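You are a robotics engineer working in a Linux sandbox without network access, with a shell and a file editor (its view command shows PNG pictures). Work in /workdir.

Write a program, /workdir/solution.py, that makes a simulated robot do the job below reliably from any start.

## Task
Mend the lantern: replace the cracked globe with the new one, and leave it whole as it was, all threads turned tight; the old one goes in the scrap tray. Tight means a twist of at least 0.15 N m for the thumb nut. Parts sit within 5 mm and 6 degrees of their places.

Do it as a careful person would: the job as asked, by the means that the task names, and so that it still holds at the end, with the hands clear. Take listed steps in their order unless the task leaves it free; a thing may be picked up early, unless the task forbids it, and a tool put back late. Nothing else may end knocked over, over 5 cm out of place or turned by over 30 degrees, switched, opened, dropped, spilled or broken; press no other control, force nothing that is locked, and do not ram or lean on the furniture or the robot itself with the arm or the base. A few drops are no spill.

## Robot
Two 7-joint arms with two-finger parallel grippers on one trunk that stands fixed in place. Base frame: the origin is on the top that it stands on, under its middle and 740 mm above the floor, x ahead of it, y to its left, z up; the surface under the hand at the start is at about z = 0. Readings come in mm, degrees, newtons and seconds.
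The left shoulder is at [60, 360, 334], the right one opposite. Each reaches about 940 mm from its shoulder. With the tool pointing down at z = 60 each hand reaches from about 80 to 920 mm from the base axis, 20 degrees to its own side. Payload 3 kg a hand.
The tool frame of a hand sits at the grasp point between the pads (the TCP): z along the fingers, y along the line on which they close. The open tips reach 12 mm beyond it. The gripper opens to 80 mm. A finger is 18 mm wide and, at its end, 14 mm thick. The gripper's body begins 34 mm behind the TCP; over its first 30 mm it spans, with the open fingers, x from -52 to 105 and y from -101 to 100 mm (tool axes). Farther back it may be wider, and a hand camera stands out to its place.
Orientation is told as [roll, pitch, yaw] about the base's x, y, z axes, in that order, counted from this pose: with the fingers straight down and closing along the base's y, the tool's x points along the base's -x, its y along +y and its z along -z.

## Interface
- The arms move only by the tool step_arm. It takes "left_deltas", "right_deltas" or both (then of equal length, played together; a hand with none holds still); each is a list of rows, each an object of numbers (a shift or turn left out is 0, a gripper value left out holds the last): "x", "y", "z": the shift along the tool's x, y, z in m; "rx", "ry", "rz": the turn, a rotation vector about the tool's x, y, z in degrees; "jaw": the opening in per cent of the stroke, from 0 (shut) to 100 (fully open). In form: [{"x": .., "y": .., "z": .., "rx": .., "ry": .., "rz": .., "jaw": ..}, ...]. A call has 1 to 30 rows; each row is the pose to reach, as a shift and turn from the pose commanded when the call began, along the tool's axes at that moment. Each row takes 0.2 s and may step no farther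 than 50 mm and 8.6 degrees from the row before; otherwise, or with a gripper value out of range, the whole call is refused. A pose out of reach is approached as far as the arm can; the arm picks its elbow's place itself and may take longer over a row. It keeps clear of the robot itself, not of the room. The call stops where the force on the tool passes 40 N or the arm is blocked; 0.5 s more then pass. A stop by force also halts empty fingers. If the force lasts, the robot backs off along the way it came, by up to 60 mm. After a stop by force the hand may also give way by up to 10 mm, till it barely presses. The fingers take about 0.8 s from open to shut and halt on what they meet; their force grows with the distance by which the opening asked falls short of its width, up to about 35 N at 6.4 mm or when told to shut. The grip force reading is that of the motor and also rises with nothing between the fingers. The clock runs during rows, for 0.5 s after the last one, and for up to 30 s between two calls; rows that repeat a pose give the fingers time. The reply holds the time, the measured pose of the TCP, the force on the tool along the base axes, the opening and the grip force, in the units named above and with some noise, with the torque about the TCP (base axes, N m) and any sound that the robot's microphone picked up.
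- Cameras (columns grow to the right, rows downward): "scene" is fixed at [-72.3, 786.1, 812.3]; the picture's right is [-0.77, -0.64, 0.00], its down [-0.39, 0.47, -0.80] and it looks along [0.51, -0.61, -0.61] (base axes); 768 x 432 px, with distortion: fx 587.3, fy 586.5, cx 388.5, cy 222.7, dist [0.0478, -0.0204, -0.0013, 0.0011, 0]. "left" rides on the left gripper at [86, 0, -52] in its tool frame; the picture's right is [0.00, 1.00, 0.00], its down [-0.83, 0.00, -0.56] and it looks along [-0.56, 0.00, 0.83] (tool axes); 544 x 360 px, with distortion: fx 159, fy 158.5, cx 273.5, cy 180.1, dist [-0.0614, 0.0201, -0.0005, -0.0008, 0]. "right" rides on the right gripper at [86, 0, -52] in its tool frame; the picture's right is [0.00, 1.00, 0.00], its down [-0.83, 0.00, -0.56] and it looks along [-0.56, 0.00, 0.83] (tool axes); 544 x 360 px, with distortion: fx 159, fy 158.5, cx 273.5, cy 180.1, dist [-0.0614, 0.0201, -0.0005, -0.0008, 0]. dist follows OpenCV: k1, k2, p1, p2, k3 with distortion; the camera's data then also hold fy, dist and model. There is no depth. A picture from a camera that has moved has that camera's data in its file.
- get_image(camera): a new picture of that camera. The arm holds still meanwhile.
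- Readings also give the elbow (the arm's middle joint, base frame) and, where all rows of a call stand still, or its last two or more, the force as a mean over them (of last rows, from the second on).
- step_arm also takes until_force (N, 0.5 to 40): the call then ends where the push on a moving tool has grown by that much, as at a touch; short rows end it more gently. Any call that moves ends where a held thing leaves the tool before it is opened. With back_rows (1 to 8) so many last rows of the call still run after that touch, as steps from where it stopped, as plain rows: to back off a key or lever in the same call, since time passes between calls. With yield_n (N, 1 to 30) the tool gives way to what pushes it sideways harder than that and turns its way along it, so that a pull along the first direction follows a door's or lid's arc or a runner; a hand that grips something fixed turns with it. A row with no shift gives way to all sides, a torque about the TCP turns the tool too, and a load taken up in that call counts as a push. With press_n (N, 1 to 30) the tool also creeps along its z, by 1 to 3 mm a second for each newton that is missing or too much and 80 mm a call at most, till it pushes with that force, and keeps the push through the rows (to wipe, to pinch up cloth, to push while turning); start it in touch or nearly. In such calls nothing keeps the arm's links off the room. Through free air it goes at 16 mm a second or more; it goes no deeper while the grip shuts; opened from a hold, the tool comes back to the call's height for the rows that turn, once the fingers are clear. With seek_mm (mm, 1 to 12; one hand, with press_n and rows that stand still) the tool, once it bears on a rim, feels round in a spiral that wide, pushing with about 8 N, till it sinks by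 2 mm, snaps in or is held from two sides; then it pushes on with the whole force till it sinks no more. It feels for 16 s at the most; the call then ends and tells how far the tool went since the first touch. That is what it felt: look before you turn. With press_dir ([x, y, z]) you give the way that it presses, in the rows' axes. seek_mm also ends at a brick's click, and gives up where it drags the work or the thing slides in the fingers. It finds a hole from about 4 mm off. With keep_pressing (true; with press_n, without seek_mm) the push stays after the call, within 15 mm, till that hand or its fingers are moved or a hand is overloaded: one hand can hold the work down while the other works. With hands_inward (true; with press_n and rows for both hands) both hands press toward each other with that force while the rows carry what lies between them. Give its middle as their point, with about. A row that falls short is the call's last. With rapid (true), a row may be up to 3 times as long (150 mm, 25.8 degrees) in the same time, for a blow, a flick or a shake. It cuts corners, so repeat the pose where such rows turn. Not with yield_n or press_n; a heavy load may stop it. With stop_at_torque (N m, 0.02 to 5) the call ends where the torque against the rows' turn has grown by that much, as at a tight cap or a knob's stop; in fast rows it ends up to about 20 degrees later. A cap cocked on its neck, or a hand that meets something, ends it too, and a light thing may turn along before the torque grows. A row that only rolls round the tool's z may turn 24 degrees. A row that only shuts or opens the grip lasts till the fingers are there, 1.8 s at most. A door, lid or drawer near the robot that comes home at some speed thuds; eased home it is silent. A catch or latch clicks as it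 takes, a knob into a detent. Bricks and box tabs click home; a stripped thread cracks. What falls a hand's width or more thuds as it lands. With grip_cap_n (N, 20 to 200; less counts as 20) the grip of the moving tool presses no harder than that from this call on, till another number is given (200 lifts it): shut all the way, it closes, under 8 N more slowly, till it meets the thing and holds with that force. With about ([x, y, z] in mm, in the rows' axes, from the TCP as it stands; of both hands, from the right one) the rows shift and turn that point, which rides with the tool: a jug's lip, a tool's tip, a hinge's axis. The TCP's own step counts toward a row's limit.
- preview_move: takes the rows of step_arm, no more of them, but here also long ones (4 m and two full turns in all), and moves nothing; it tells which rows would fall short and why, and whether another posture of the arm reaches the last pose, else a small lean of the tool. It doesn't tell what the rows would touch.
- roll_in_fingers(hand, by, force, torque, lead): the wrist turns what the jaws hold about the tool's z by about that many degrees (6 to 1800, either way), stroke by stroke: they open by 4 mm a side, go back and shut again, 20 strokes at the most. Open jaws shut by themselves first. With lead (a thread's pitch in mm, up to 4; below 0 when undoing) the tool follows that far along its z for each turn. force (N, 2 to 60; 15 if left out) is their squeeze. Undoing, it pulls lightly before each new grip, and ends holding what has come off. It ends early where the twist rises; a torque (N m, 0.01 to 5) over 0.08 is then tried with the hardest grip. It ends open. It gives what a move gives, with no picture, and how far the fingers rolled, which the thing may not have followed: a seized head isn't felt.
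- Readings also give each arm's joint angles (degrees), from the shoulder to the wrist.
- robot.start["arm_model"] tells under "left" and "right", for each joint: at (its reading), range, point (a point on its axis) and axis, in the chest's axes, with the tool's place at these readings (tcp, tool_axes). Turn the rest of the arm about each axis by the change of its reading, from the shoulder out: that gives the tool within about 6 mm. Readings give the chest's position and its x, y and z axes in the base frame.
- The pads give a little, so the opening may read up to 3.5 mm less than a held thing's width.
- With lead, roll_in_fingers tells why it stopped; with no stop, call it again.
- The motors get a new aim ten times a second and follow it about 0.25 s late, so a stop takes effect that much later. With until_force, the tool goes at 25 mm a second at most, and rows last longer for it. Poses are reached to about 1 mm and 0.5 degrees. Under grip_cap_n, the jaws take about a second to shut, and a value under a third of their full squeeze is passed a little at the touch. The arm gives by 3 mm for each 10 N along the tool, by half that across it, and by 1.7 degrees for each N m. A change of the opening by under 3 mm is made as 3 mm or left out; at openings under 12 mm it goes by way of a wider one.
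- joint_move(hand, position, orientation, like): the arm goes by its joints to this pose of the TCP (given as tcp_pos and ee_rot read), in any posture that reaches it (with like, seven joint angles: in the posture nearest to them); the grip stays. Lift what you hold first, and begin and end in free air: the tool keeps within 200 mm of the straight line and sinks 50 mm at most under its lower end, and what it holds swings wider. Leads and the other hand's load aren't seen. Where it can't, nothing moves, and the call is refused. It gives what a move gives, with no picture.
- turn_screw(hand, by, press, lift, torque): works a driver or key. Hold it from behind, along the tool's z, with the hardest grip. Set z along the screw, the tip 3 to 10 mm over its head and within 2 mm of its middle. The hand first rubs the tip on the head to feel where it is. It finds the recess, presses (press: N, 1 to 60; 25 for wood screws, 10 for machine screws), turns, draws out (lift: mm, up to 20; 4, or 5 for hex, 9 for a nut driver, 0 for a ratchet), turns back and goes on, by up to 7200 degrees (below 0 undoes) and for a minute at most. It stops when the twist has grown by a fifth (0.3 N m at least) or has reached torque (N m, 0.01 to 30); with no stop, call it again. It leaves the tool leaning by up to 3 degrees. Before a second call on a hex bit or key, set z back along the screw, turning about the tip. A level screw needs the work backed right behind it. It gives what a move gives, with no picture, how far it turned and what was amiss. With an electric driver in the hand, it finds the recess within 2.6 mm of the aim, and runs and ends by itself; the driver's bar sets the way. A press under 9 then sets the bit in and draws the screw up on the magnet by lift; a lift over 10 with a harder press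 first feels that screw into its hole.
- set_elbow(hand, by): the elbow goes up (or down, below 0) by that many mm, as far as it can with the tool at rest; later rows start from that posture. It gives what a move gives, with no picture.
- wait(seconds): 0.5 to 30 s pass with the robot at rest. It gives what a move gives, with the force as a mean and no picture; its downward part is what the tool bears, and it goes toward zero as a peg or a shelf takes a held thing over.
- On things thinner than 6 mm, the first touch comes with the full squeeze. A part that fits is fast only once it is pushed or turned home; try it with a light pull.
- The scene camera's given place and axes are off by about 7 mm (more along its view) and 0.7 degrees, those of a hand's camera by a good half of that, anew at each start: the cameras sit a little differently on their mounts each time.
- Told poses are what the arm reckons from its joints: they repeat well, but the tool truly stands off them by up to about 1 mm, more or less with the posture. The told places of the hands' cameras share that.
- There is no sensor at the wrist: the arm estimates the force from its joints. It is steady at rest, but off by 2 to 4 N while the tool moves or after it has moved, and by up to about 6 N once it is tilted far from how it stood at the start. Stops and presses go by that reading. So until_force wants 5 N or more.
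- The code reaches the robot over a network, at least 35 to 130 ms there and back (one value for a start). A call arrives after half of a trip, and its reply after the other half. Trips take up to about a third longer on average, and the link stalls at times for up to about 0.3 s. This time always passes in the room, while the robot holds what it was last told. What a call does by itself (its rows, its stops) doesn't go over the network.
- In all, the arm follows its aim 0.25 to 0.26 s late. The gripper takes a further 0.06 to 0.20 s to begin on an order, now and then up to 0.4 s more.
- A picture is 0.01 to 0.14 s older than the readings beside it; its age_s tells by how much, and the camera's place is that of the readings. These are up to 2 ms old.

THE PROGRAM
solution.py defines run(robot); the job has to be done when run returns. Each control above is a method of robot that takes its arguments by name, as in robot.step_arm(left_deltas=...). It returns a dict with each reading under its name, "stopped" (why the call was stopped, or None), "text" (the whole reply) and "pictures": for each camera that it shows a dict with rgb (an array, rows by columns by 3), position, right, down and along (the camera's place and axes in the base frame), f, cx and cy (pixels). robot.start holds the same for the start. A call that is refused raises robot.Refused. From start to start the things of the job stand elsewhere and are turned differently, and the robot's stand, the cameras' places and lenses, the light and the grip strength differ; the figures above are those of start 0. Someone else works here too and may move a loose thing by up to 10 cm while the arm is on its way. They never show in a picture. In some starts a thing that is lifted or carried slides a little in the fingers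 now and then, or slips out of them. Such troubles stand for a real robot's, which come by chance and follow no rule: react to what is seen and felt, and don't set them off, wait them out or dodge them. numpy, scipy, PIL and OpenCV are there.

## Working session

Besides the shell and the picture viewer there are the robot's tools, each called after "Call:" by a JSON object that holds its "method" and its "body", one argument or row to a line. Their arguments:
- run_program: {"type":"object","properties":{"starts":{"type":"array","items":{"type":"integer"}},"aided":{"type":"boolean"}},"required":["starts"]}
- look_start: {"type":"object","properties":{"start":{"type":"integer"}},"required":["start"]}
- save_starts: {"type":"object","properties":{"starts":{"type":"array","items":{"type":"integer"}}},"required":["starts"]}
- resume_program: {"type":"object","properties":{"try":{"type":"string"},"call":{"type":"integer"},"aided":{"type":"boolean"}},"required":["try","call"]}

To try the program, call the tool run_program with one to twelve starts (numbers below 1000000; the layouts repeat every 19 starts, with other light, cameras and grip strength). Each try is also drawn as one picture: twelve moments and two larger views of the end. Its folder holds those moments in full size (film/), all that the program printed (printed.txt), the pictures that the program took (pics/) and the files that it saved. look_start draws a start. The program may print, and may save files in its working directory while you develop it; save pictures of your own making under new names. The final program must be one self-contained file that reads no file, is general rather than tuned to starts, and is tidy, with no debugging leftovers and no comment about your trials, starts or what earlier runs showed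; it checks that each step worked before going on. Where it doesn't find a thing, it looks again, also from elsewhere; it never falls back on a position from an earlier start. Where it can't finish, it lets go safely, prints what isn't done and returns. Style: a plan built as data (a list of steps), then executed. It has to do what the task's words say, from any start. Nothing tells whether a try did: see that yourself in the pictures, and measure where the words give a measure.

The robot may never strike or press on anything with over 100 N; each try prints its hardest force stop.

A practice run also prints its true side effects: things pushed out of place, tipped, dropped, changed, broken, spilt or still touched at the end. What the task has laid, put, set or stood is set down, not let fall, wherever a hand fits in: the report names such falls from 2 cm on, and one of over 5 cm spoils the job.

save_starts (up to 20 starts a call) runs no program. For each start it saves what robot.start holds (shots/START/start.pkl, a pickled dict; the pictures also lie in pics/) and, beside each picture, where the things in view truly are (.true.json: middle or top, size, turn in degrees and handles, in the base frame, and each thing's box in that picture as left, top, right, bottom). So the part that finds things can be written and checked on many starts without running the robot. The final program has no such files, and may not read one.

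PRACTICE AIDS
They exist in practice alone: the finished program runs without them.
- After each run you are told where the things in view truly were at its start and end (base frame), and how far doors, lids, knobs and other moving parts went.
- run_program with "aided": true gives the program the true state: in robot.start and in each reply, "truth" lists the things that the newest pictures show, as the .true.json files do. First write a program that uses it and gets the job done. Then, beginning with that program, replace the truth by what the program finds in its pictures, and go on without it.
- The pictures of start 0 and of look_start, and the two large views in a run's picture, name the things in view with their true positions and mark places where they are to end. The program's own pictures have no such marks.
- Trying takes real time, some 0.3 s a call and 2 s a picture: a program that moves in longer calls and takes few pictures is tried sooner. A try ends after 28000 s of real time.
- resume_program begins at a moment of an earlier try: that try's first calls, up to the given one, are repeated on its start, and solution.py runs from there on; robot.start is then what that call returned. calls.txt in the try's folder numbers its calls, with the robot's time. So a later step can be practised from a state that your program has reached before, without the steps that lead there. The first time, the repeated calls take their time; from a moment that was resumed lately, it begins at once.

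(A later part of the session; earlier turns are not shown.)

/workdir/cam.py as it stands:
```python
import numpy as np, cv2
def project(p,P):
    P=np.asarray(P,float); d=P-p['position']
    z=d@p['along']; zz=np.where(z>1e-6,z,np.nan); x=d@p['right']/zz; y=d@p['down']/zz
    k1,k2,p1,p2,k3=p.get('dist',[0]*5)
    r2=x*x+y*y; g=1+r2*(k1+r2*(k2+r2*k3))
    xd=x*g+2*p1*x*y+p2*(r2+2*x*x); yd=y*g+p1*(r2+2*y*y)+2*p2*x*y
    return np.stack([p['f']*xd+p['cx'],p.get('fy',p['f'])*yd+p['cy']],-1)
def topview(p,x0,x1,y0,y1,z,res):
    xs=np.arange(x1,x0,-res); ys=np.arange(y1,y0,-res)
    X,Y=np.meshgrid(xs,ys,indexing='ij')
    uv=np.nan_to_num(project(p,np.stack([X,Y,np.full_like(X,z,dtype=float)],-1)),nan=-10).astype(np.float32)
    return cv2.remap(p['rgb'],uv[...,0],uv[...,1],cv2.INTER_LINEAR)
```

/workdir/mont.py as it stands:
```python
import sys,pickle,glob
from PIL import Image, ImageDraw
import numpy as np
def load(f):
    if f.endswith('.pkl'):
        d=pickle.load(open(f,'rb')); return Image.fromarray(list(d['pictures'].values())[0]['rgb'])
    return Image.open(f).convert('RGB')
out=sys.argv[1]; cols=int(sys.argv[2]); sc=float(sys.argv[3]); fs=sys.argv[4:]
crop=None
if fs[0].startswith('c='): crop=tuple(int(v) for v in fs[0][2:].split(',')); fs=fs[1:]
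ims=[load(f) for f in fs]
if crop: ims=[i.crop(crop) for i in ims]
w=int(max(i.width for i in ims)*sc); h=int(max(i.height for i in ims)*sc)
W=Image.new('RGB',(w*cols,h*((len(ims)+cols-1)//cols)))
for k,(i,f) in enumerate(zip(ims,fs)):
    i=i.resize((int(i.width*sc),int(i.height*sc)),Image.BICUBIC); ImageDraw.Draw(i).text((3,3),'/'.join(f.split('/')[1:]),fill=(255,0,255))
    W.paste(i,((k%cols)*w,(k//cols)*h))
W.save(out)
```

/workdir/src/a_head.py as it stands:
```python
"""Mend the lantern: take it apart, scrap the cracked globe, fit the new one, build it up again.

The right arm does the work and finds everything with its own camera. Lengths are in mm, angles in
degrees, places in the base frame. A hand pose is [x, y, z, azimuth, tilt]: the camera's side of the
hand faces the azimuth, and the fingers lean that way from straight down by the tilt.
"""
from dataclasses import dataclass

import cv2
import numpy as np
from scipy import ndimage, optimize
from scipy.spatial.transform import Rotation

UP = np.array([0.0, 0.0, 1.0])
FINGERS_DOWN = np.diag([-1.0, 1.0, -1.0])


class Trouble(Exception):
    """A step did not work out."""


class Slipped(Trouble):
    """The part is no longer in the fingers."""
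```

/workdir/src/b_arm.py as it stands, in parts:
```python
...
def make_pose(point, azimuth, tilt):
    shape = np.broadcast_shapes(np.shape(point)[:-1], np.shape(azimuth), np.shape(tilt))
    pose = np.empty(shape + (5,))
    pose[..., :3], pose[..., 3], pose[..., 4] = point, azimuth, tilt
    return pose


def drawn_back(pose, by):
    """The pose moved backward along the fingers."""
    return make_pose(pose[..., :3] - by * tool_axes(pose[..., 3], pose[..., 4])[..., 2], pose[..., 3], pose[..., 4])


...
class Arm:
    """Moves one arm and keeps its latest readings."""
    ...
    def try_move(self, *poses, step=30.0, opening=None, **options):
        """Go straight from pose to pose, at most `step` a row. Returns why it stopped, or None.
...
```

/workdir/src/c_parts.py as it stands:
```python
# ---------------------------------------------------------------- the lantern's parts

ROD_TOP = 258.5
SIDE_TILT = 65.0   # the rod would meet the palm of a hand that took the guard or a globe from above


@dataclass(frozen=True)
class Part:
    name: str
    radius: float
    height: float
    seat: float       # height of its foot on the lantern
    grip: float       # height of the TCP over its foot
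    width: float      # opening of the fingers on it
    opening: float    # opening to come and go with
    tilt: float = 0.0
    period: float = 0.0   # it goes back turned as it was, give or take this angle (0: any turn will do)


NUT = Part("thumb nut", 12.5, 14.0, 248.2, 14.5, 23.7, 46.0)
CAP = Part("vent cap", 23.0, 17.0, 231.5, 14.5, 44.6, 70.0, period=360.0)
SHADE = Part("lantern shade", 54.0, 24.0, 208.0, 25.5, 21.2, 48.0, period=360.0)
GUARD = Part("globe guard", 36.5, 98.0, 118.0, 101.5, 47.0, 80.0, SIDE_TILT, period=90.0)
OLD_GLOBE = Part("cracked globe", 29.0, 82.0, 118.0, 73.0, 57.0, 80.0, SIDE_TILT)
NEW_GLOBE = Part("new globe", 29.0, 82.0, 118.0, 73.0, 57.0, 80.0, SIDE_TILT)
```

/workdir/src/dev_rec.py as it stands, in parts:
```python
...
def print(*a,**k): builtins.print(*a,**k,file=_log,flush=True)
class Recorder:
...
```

View /workdir/tmp/m.png

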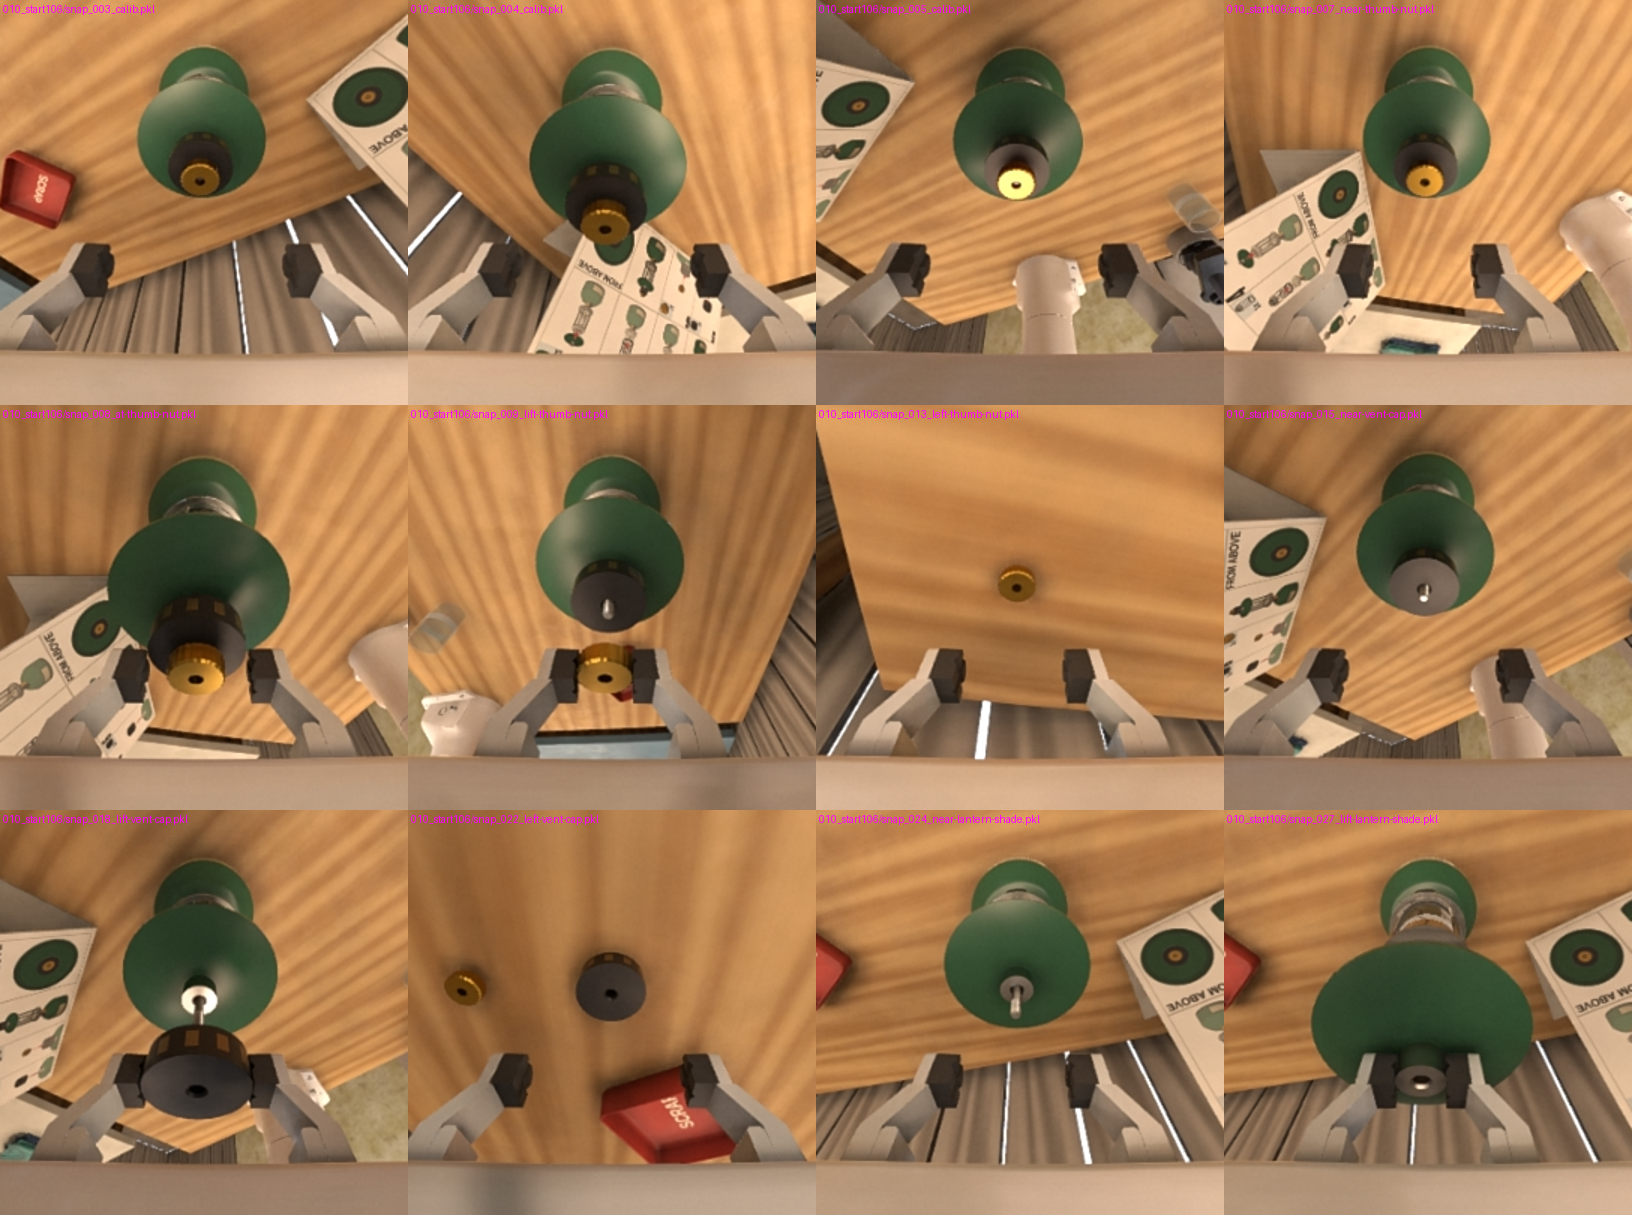

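```bash
cd /workdir; R=runs/010_start106; python3 mont.py tmp/m.png 4 1.5 c=136,60,408,330 $R/snap_031* $R/snap_033* $R/snap_036* $R/snap_040* $R/snap_042* $R/snap_045* $R/snap_049* $R/snap_050* $R/snap_051* $R/snap_055* $R/snap_057* $R/snap_063*; python3 mont.py tmp/m2.png 3 1 runs/010_start102/snap_021* runs/010_start105/snap_012* runs/010_start112/snap_039*
```

```text
(no output)
```

View /workdir/tmp/m.png

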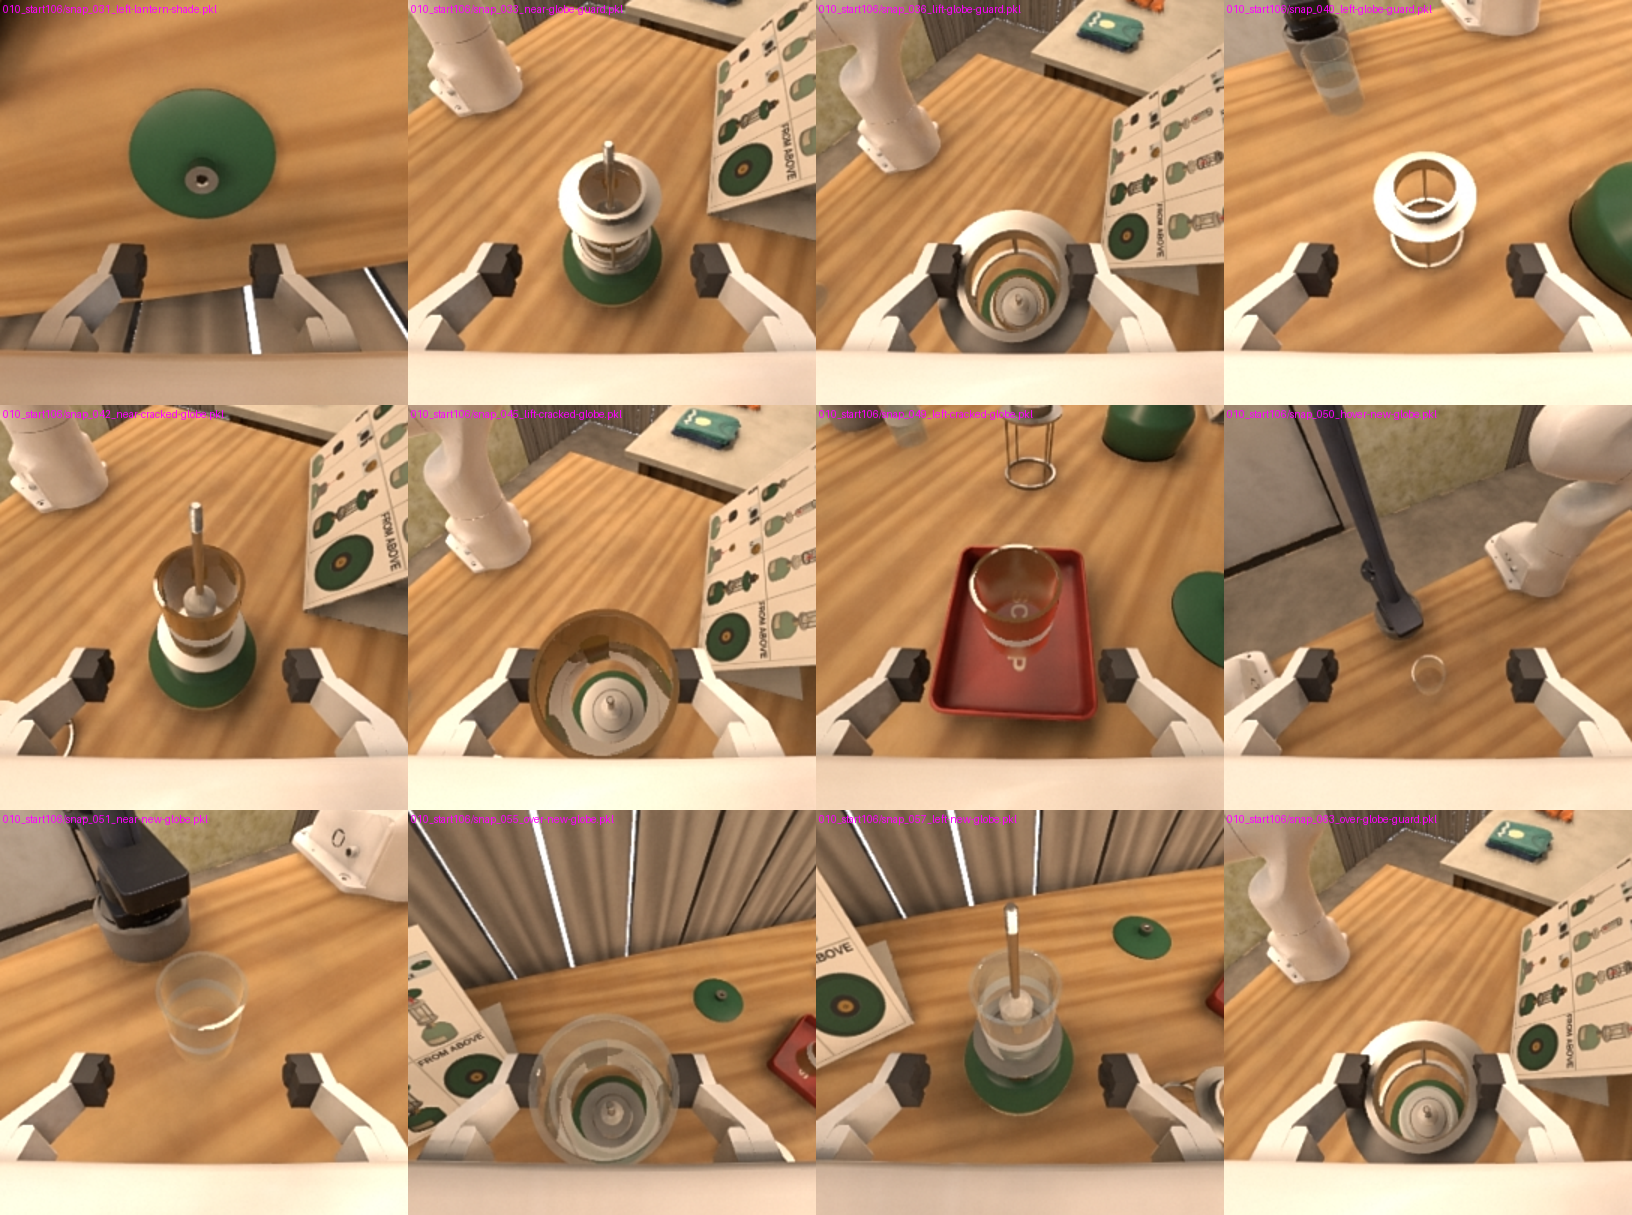

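View /workdir/tmp/m2.png

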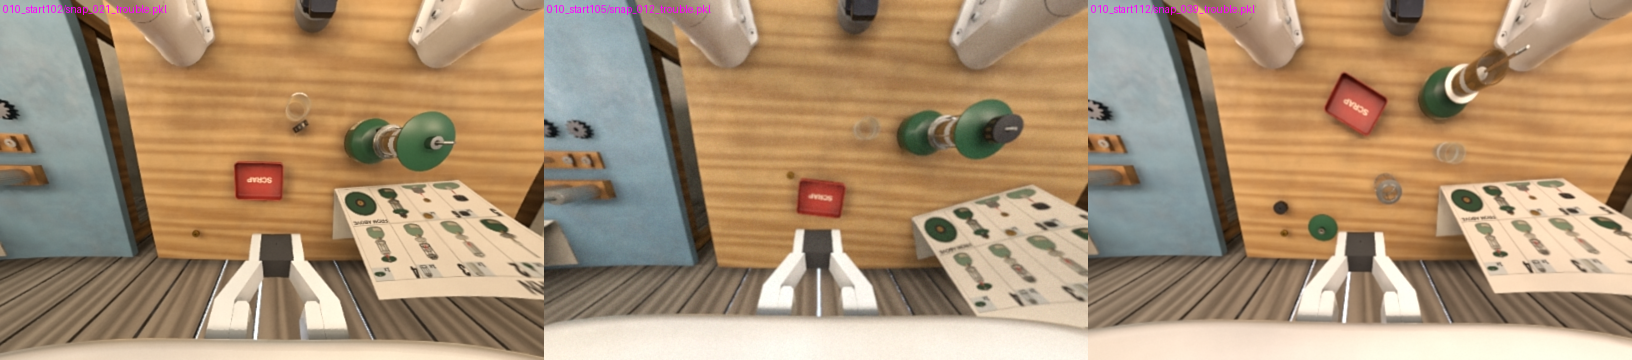

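```bash
cd /workdir; python3 - <<'E'
import pickle,glob,json
for s,n in ((102,'vent cap'),(103,'lantern shade'),(104,'vent cap'),(105,'thumb nut'),(111,'thumb nut'),(112,'globe guard')):
    for f in sorted(glob.glob(f'runs/010_start{s}/snap_*trouble.pkl')):
        d=pickle.load(open(f,'rb'))
        print(s,d['call'],[json.dumps(t) for t in d['truth'] if t['name']==n])
E
for s in 102 105; do tail -2 runs/010_start$s/calls.txt; done; cat lib0.py | head -50
```

```text
102 62 ['{"name": "vent cap", "centre": [297.0, -25.0, 22.0], "size": [46.0, 44.0, 17.0], "yaw": -56.0, "tilt": 90, "foot_top_z": [-5.0, 50.0]}']
102 64 ['{"name": "vent cap", "centre": [298.0, -26.0, 22.0], "size": [46.0, 44.0, 17.0], "yaw": -56.0, "tilt": 90, "foot_top_z": [-7.0, 51.0]}']
102 67 ['{"name": "vent cap", "centre": [298.0, -26.0, 22.0], "size": [46.0, 44.0, 17.0], "yaw": -56.0, "tilt": 90, "foot_top_z": [-7.0, 51.0]}']
103 94 ['{"name": "lantern shade", "centre": [535.0, -53.0, 12.0], "size": [108.0, 105.0, 24.0], "yaw": 137.0, "tilt": 0, "foot_top_z": [0.0, 24.0]}']
103 96 ['{"name": "lantern shade", "centre": [535.0, -53.0, 12.0], "size": [108.0, 105.0, 24.0], "yaw": 137.0, "tilt": 0, "foot_top_z": [0.0, 24.0]}']
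103 99 ['{"name": "lantern shade", "centre": [535.0, -53.0, 12.0], "size": [108.0, 105.0, 24.0], "yaw": 137.0, "tilt": 0, "foot_top_z": [0.0, 24.0]}']
104 60 ['{"name": "vent cap", "centre": [291.0, 123.0, 240.0], "size": [46.0, 44.0, 17.0], "yaw": -61.0, "tilt": 0, "foot_top_z": [232.0, 249.0]}']
104 62 ['{"name": "vent cap", "centre": [291.0, 123.0, 240.0], "size": [46.0, 44.0, 17.0], "yaw": -61.0, "tilt": 0, "foot_top_z": [232.0, 249.0]}']
104 66 ['{"name": "vent cap", "centre": [291.0, 123.0, 240.0], "size": [46.0, 44.0, 17.0], "yaw": -61.0, "tilt": 0, "foot_top_z": [232.0, 249.0]}']
105 34 ['{"name": "thumb nut", "centre": [449.0, -189.0, 7.0], "size": [25.0, 25.0, 14.0], "yaw": -54.0, "tilt": 180, "foot_top_z": [0.0, 14.0]}']
105 36 ['{"name": "thumb nut", "centre": [449.0, -189.0, 7.0], "size": [25.0, 25.0, 14.0], "yaw": -54.0, "tilt": 180, "foot_top_z": [0.0, 14.0]}']
105 39 ['{"name": "thumb nut", "centre": [449.0, -189.0, 7.0], "size": [25.0, 25.0, 14.0], "yaw": -54.0, "tilt": 180, "foot_top_z": [0.0, 14.0]}']
111 31 ['{"name": "thumb nut", "centre": [493.0, 17.0, 261.0], "size": [25.0, 25.0, 14.0], "yaw": -19.0, "tilt": 0, "foot_top_z": [254.0, 268.0]}']
111 33 ['{"name": "thumb nut", "centre": [493.0, 17.0, 261.0], "size": [25.0, 25.0, 14.0], "yaw": -19.0, "tilt": 0, "foot_top_z": [254.0, 268.0]}']
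112 124 ['{"name": "globe guard", "centre": [475.0, -25.0, 49.0], "size": [73.0, 73.0, 98.0], "yaw": -126.0, "tilt": 0, "foot_top_z": [0.0, 97.0]}']
112 126 ['{"name": "globe guard", "centre": [475.0, -25.0, 49.0], "size": [73.0, 73.0, 98.0], "yaw": -126.0, "tilt": 0, "foot_top_z": [0.0, 98.0]}']
112 129 ['{"name": "globe guard", "centre": [475.0, -25.0, 49.0], "size": [73.0, 73.0, 98.0], "yaw": -126.0, "tilt": 0, "foot_top_z": [0.0, 98.0]}']
66 257.5 s step_arm
67 257.6 s get_image
38 229.0 s step_arm
39 229.0 s get_image
import numpy as np, pickle, json, os
from scipy.spatial.transform import Rotation as Rot
R0=np.diag([-1.,1.,-1.])
def rot_of(rpy): return Rot.from_euler('xyz',rpy,degrees=True).as_matrix()@R0
def rpy_of(R): return Rot.from_matrix(R@R0).as_euler('xyz',degrees=True)
class Bot:
    def __init__(s,robot):
        s.r=robot; s.last=robot.start; s.truth={}; s.n=0; s.note(robot.start)
    def note(s,rep):
        if 'left_tcp_pos' in rep: s.last=rep
        for t in rep.get('truth',[]) or []: s.truth[t['name']]=t
        return rep
    def pose(s,h): return np.array(s.last[h+'_tcp_pos'],float), rot_of(s.last[h+'_ee_rot'])
    def show(s,h,tag=''):
        l=s.last
        print(tag,'t',l['clock'],'p',l[h+'_tcp_pos'],'r',l[h+'_ee_rot'],'F',l[h+'_ft_force'],'M',l[h+'_moment'],'w',l[h+'_gripper_width'],'g',l[h+'_grip_force'],'j',l[h+'_joint angles'],'stop',l['stopped'])
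    def move(s,h,p=None,R=None,jaw=None,step=40,astep=8,hold=0,**kw):
        p0,Rc=s.pose(h)
        p=p0 if p is None else np.array(p,float)
        R=Rc if R is None else (rot_of(R) if np.ndim(R)==1 else R)
        for _ in range(10):
            p0,Rc=s.pose(h)
            d=Rc.T@(p-p0); rv=Rot.from_matrix(Rc.T@R).as_rotvec(degrees=True)
            n=max(1,int(np.ceil(max(np.linalg.norm(d)/step,np.linalg.norm(rv)/astep))))
            rows=[]
            for k in range(1,min(n,30-hold)+1):
                f=k/n
                row=dict(x=d[0]*f/1e3,y=d[1]*f/1e3,z=d[2]*f/1e3,rx=rv[0]*f,ry=rv[1]*f,rz=rv[2]*f)
                if jaw is not None: row['jaw']=jaw/0.8
                rows.append({a:float(b) for a,b in row.items()})
            rows+= [rows[-1]]*hold
            rep=s.note(s.r.step_arm(**{h+'_deltas':rows},**kw))
            if rep['stopped'] or n<=30-hold: break
        return rep
    def jaw(s,h,mm,n=1,**kw):
        return s.note(s.r.step_arm(**{h+'_deltas':[dict(jaw=mm/0.8)]*n},**kw))
    def snap(s,cam,tag):
        rep=s.note(s.r.get_image(camera=cam))
        d={k:v for k,v in s.last.items() if k!='pictures'}; d.update(rep)
        pickle.dump(d,open(f'snap_{s.n:03d}_{cam}_{tag}.pkl','wb')); s.n+=1
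        return rep['pictures'][cam]
def az_tilt(R):
    y=R[:,1]; az=np.degrees(np.arctan2(-y[0],y[1]))+180
    a=np.radians(az); u=np.array([np.cos(a),np.sin(a),0])
    return az,np.degrees(np.arctan2(R[:,2]@u,-R[2,2]))
def go(b,K,h,p,az,tilt,jaw=None,step=40,**kw):
    p0,Rc=b.pose(h); a0,t0=az_tilt(Rc); p=np.array(p,float); q0=np.array(b.last[h+'_joint angles'])
    best=None
    d=(az-a0+180)%360-180
    for da in ([d] if abs(d)<20 else [d,d-360*np.sign(d)]):
```

```bash
cd /workdir; cat > src/dev_base.py <<'E'

def dev_start(robot):
    import os,re
    np.set_printoptions(precision=1,suppress=True,linewidth=200)
    if 'arm_model' not in robot.start:
        robot.start['arm_model']=pickle.load(open('/workdir/shots/0/start.pkl','rb'))['arm_model']
E
cat > src/x_look.py <<'E'
def run(robot):
    dev_start(robot)
    r=Recorder(robot); arm=Arm(r,'right'); print(list(robot.start.keys()))
    r.tag='a'; r.get_image(camera='right')
    name='vent cap' if r.truth['vent cap']['tilt']>10 else 'thumb nut'
    c=np.array(r.truth[name]['centre']); print(name,r.truth[name])
    for az,t,back in ((180,0,130),(180,0,60),(120,0,90),(240,0,90),(150,-15,70),(210,30,80)):
        p=drawn_back(make_pose(c,az,t),back)
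        if name=='vent cap': p[2]=max(p[2],125)
        print(arm.try_move(p,opening=80)); r.tag='look'; r.get_image(camera='right')
E
cd src; cat a_head.py b_arm.py c_parts.py d_plan.py dev_rec.py dev_base.py x_look.py > ../solution.py; cd ..; python3 - <<'E'
import pickle,numpy as np
for s in (0,1,5,17):
    d=pickle.load(open(f'shots/{s}/start.pkl','rb')); m=d['arm_model']['right']; print(m['at'],np.round(m['point'][3],1),np.round(m['tcp'],1),d['chest position'],d['right_joint angles'])
E
```

```text
[29.14, 11.85, 4.38, 87.67, -0.91, 80.51, 33.56] [ 183.9 -283.7  292.4] [584.9 -19.2 103.5] [0.0, -0.2, 334.0] [29.1, 11.9, 4.4, 87.7, -0.9, 80.5, 33.6]
[38.02, 2.79, 4.75, 104.35, -0.26, 72.84, 42.86] [ 132.6 -294.6  311.7] [484.3  31.1  70.4] [0.1, 0.0, 334.0] [38.0, 2.8, 4.8, 104.3, -0.3, 72.8, 42.9]
[12.9, -9.4, 5.67, 102.94, 0.95, 86.41, 18.44] [  86.8 -345.5  325.2] [ 538.4 -193.4  176.5] [0.0, -0.1, 334.0] [12.9, -9.4, 5.7, 102.9, 1.0, 86.4, 18.4]
[23.24, -5.24, 13.72, 107.77, 1.29, 77.36, 36.54] [  99.1 -321.9  322. ] [483.6 -33.7 111.1] [0.0, 0.0, 334.0] [23.2, -5.2, 13.7, 107.8, 1.3, 77.4, 36.5]
```

Call:
{"method": "resume_program", "body": {
  "try": "010_start102",
  "call": 66,
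  "aided": true
}}

```text
start 102: the program ran to its end; ended at 274 s after 13 calls; force stops 0; side effects: none; picture: runs/011_start102/film.png
truly, at the start (base frame, mm): gas lantern base middle [339.0, 178.0, 129.0], turned -66.0 degrees; new globe middle [259.0, -35.0, 41.0], turned 108.0 degrees; globe guard middle [339.0, 178.0, 167.0], turned -66.0 degrees; lantern shade middle [339.0, 178.0, 220.0], turned -66.0 degrees; vent cap middle [339.0, 178.0, 240.0], turned -66.0 degrees; thumb nut middle [339.0, 178.0, 255.0], turned -66.0 degrees; cracked globe middle [339.0, 178.0, 159.0], turned -66.0 degrees; scrap top [462.0, -149.0, 4.0], turned -91.0 degrees; leaflet middle [571.0, 314.0, 133.0], turned -86.0 degrees
truly, at the end (base frame, mm): gas lantern base middle [339.0, 178.0, 129.0], turned -66.0 degrees; new globe middle [253.0, -41.0, 41.0], turned 104.0 degrees; globe guard middle [339.0, 178.0, 167.0], turned -66.0 degrees; lantern shade middle [339.0, 178.0, 220.0], turned -66.0 degrees; vent cap middle [298.0, -26.0, 22.0], turned -56.0 degrees; thumb nut middle [661.0, -379.0, 7.0], turned 30.0 degrees; cracked globe middle [339.0, 178.0, 159.0], turned -66.0 degrees; scrap top [462.0, -149.0, 4.0], turned -91.0 degrees; scrap tray middle [462.0, -149.0, 15.0], turned -91.0 degrees; leaflet middle [571.0, 314.0, 133.0], turned -86.0 degrees
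```

Call:
{"method": "resume_program", "body": {
  "try": "010_start105",
  "call": 38,
  "aided": true
}}

```text
start 105: the program ran to its end; ended at 246 s after 13 calls; force stops 0; side effects: none; picture: runs/012_start105/film.png
truly, at the start (base frame, mm): gas lantern base middle [315.0, 210.0, 129.0], turned -121.0 degrees; new globe middle [305.0, 33.0, 41.0], turned -116.0 degrees; globe guard middle [315.0, 210.0, 167.0], turned -121.0 degrees; lantern shade middle [315.0, 210.0, 220.0], turned -121.0 degrees; vent cap middle [315.0, 210.0, 240.0], turned -121.0 degrees; thumb nut middle [315.0, 210.0, 255.0], turned -121.0 degrees; cracked globe middle [315.0, 210.0, 159.0], turned -121.0 degrees; scrap top [524.0, -91.0, 4.0], turned -97.0 degrees; leaflet middle [632.0, 464.0, 133.0], turned -73.0 degrees
truly, at the end (base frame, mm): gas lantern base middle [315.0, 209.0, 129.0], turned -121.0 degrees; new globe middle [305.0, 33.0, 41.0], turned -116.0 degrees; globe guard middle [316.0, 210.0, 167.0], turned -121.0 degrees; lantern shade middle [315.0, 210.0, 220.0], turned -121.0 degrees; vent cap middle [315.0, 210.0, 240.0], turned -121.0 degrees; thumb nut middle [449.0, -189.0, 7.0], turned -54.0 degrees; cracked globe middle [316.0, 210.0, 159.0], turned -121.0 degrees; scrap top [524.0, -91.0, 4.0], turned -97.0 degrees; scrap tray middle [524.0, -91.0, 15.0], turned -97.0 degrees
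```

```bash
cd /workdir; head -c 700 runs/011_start102/log.txt; python3 mont.py tmp/m.png 6 2.2 c=212,120,332,260 runs/011_start102/snap_00[1-6]* runs/012_start105/snap_00[1-6]*
```

```text
['stopped', 'text', 'clock', 'left_tcp_pos', 'left_ee_rot', 'left_ft_force', 'left_moment', 'left_gripper_width', 'left_grip_force', 'left_joint angles', 'left_elbow', 'right_tcp_pos', 'right_ee_rot', 'right_ft_force', 'right_moment', 'right_gripper_width', 'right_grip_force', 'right_joint angles', 'right_elbow', "right joints allow a turn about the tool's z of", 'chest position', 'chest axes', 'head pan, tilt', 'truth', 'pictures', 'arm_model']
vent cap {'name': 'vent cap', 'centre': [298.0, -26.0, 22.0], 'size': [46.0, 44.0, 17.0], 'yaw': -56.0, 'tilt': 90, 'foot_top_z': [-7.0, 51.0]}
      [2] t=260.3 step_arm p=[298.6, -25.0, 152.1] F=[0.4, 0.4, 1.2] M=[-0.18, 0.04, -0.02] w=80.0 ['head 
```

View /workdir/tmp/m.png

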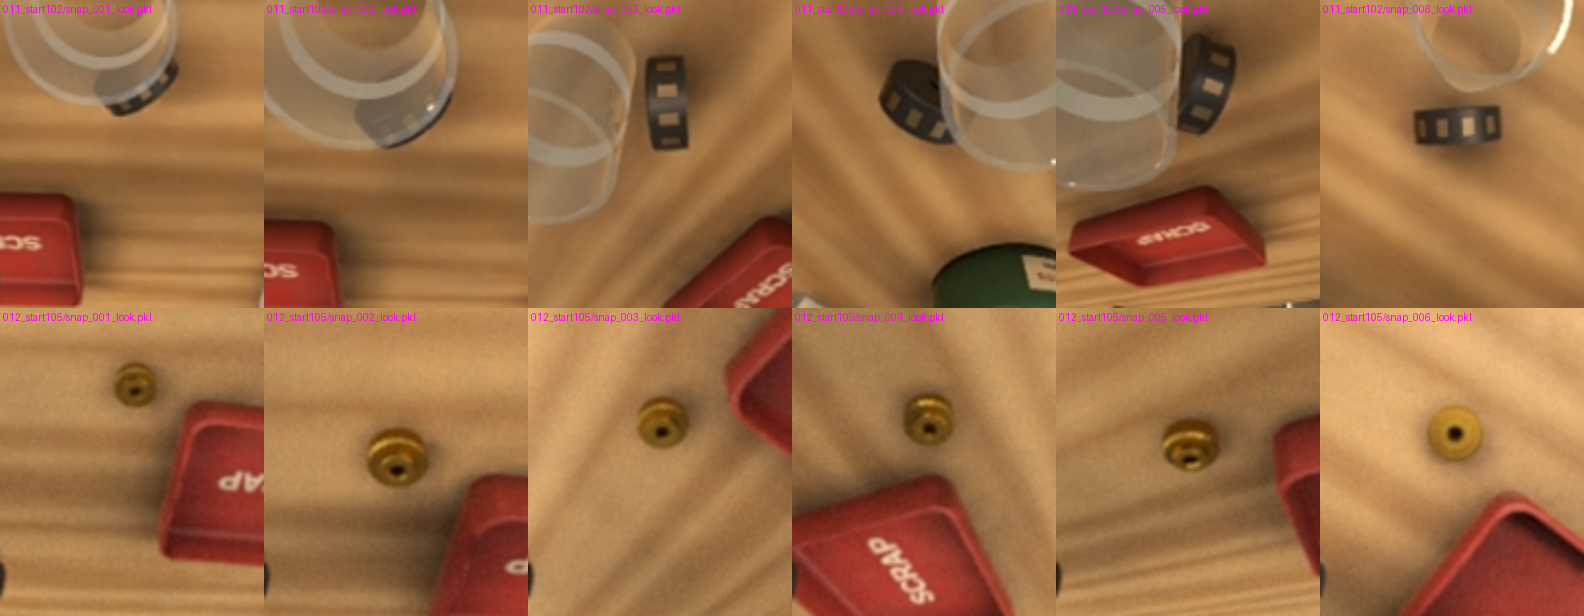

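```bash
cd /workdir; cat > t5.py <<'E'
import pickle,glob,numpy as np,cv2
from cam import *
import matplotlib
E
python3 t5.py; cat > t5.py <<'E'
import pickle,glob,numpy as np,cv2,sys
from cam import *
def load(f):
    d=pickle.load(open(f,'rb')); return d,d['pictures']['right']
rows=[]
for s in range(101,113):
    d,p=load(f'runs/010_start{s}/snap_000_survey.pkl')
    L=np.log(cv2.GaussianBlur(p['rgb'].astype(np.float32),(0,0),0.8)+4)
    X,Y=np.meshgrid(np.arange(150,700,5.),np.arange(-420,0,5.)); uv=project(p,np.stack([X,Y,0*X],-1)).reshape(-1,2).round().astype(int)
    v=L[uv[:,1],uv[:,0]]; a=v[:,0]-v[:,1]; b=v[:,1]-v[:,2]; l=v[:,1]
    k=(abs(a-np.median(a))<0.1)&(abs(b-np.median(b))<0.2)
    A=np.column_stack([np.ones(k.sum()),l[k]-np.median(l)])
    ca=np.linalg.lstsq(A,a[k],rcond=None)[0]; cb=np.linalg.lstsq(A,b[k],rcond=None)[0]
    print(s,np.round(np.exp(np.median(v,0))),'rg',ca.round(3),(a[k]-A@ca).std().round(3),'gb',cb.round(3),(b[k]-A@cb).std().round(3),'hand',p['rgb'][340:,200:340].mean((0,1)).round())
    if s in (101,102,105,107,109,112):
        im=np.stack([128+500*(L[...,0]-L[...,1]-ca[0]),128+300*(L[...,1]-L[...,2]-cb[0])],0).clip(0,255).astype(np.uint8)
        rows.append(np.hstack([p['rgb'][:300],cv2.cvtColor(im[0,:300],cv2.COLOR_GRAY2RGB),cv2.cvtColor(im[1,:300],cv2.COLOR_GRAY2RGB)]))
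cv2.imwrite('tmp/m.png',np.vstack(rows[:4])[...,::-1])
E
python3 t5.py
```

```text
101 [173. 125.  77.] rg [ 0.321 -0.19 ] 0.018 gb [ 0.488 -0.177] 0.037 hand [239. 223. 204.]
102 [175. 126.  76.] rg [ 0.325 -0.246] 0.013 gb [ 0.518 -0.224] 0.029 hand [212. 193. 170.]
103 [170. 121.  73.] rg [ 0.336 -0.202] 0.016 gb [ 0.51 -0.14] 0.032 hand [247. 228. 206.]
104 [168. 124.  76.] rg [ 0.301 -0.188] 0.017 gb [ 0.494 -0.106] 0.035 hand [234. 223. 207.]
105 [189. 142.  91.] rg [ 0.285 -0.237] 0.012 gb [ 0.452 -0.19 ] 0.025 hand [254. 251. 239.]
106 [195. 135.  80.] rg [ 0.361 -0.184] 0.018 gb [ 0.524 -0.129] 0.032 hand [255. 242. 216.]
107 [187. 139.  85.] rg [ 0.296 -0.157] 0.017 gb [ 0.484 -0.065] 0.034 hand [254. 247. 229.]
108 [183. 128.  75.] rg [ 0.35  -0.234] 0.014 gb [ 0.535 -0.16 ] 0.035 hand [254. 237. 208.]
109 [196. 135.  80.] rg [ 0.369 -0.205] 0.02 gb [ 0.529 -0.169] 0.036 hand [254. 249. 221.]
110 [175. 127.  76.] rg [ 0.323 -0.258] 0.011 gb [ 0.511 -0.231] 0.027 hand [221. 204. 181.]
111 [190. 138.  86.] rg [ 0.305 -0.169] 0.015 gb [ 0.471 -0.139] 0.029 hand [255. 247. 227.]
112 [178. 128.  79.] rg [ 0.324 -0.185] 0.014 gb [ 0.488 -0.076] 0.031 hand [238. 220. 203.]Traceback (most recent call last):
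  File "/workdir/t5.py", line 3, in <module>
    import matplotlib
ModuleNotFoundError: No module named 'matplotlib'
```

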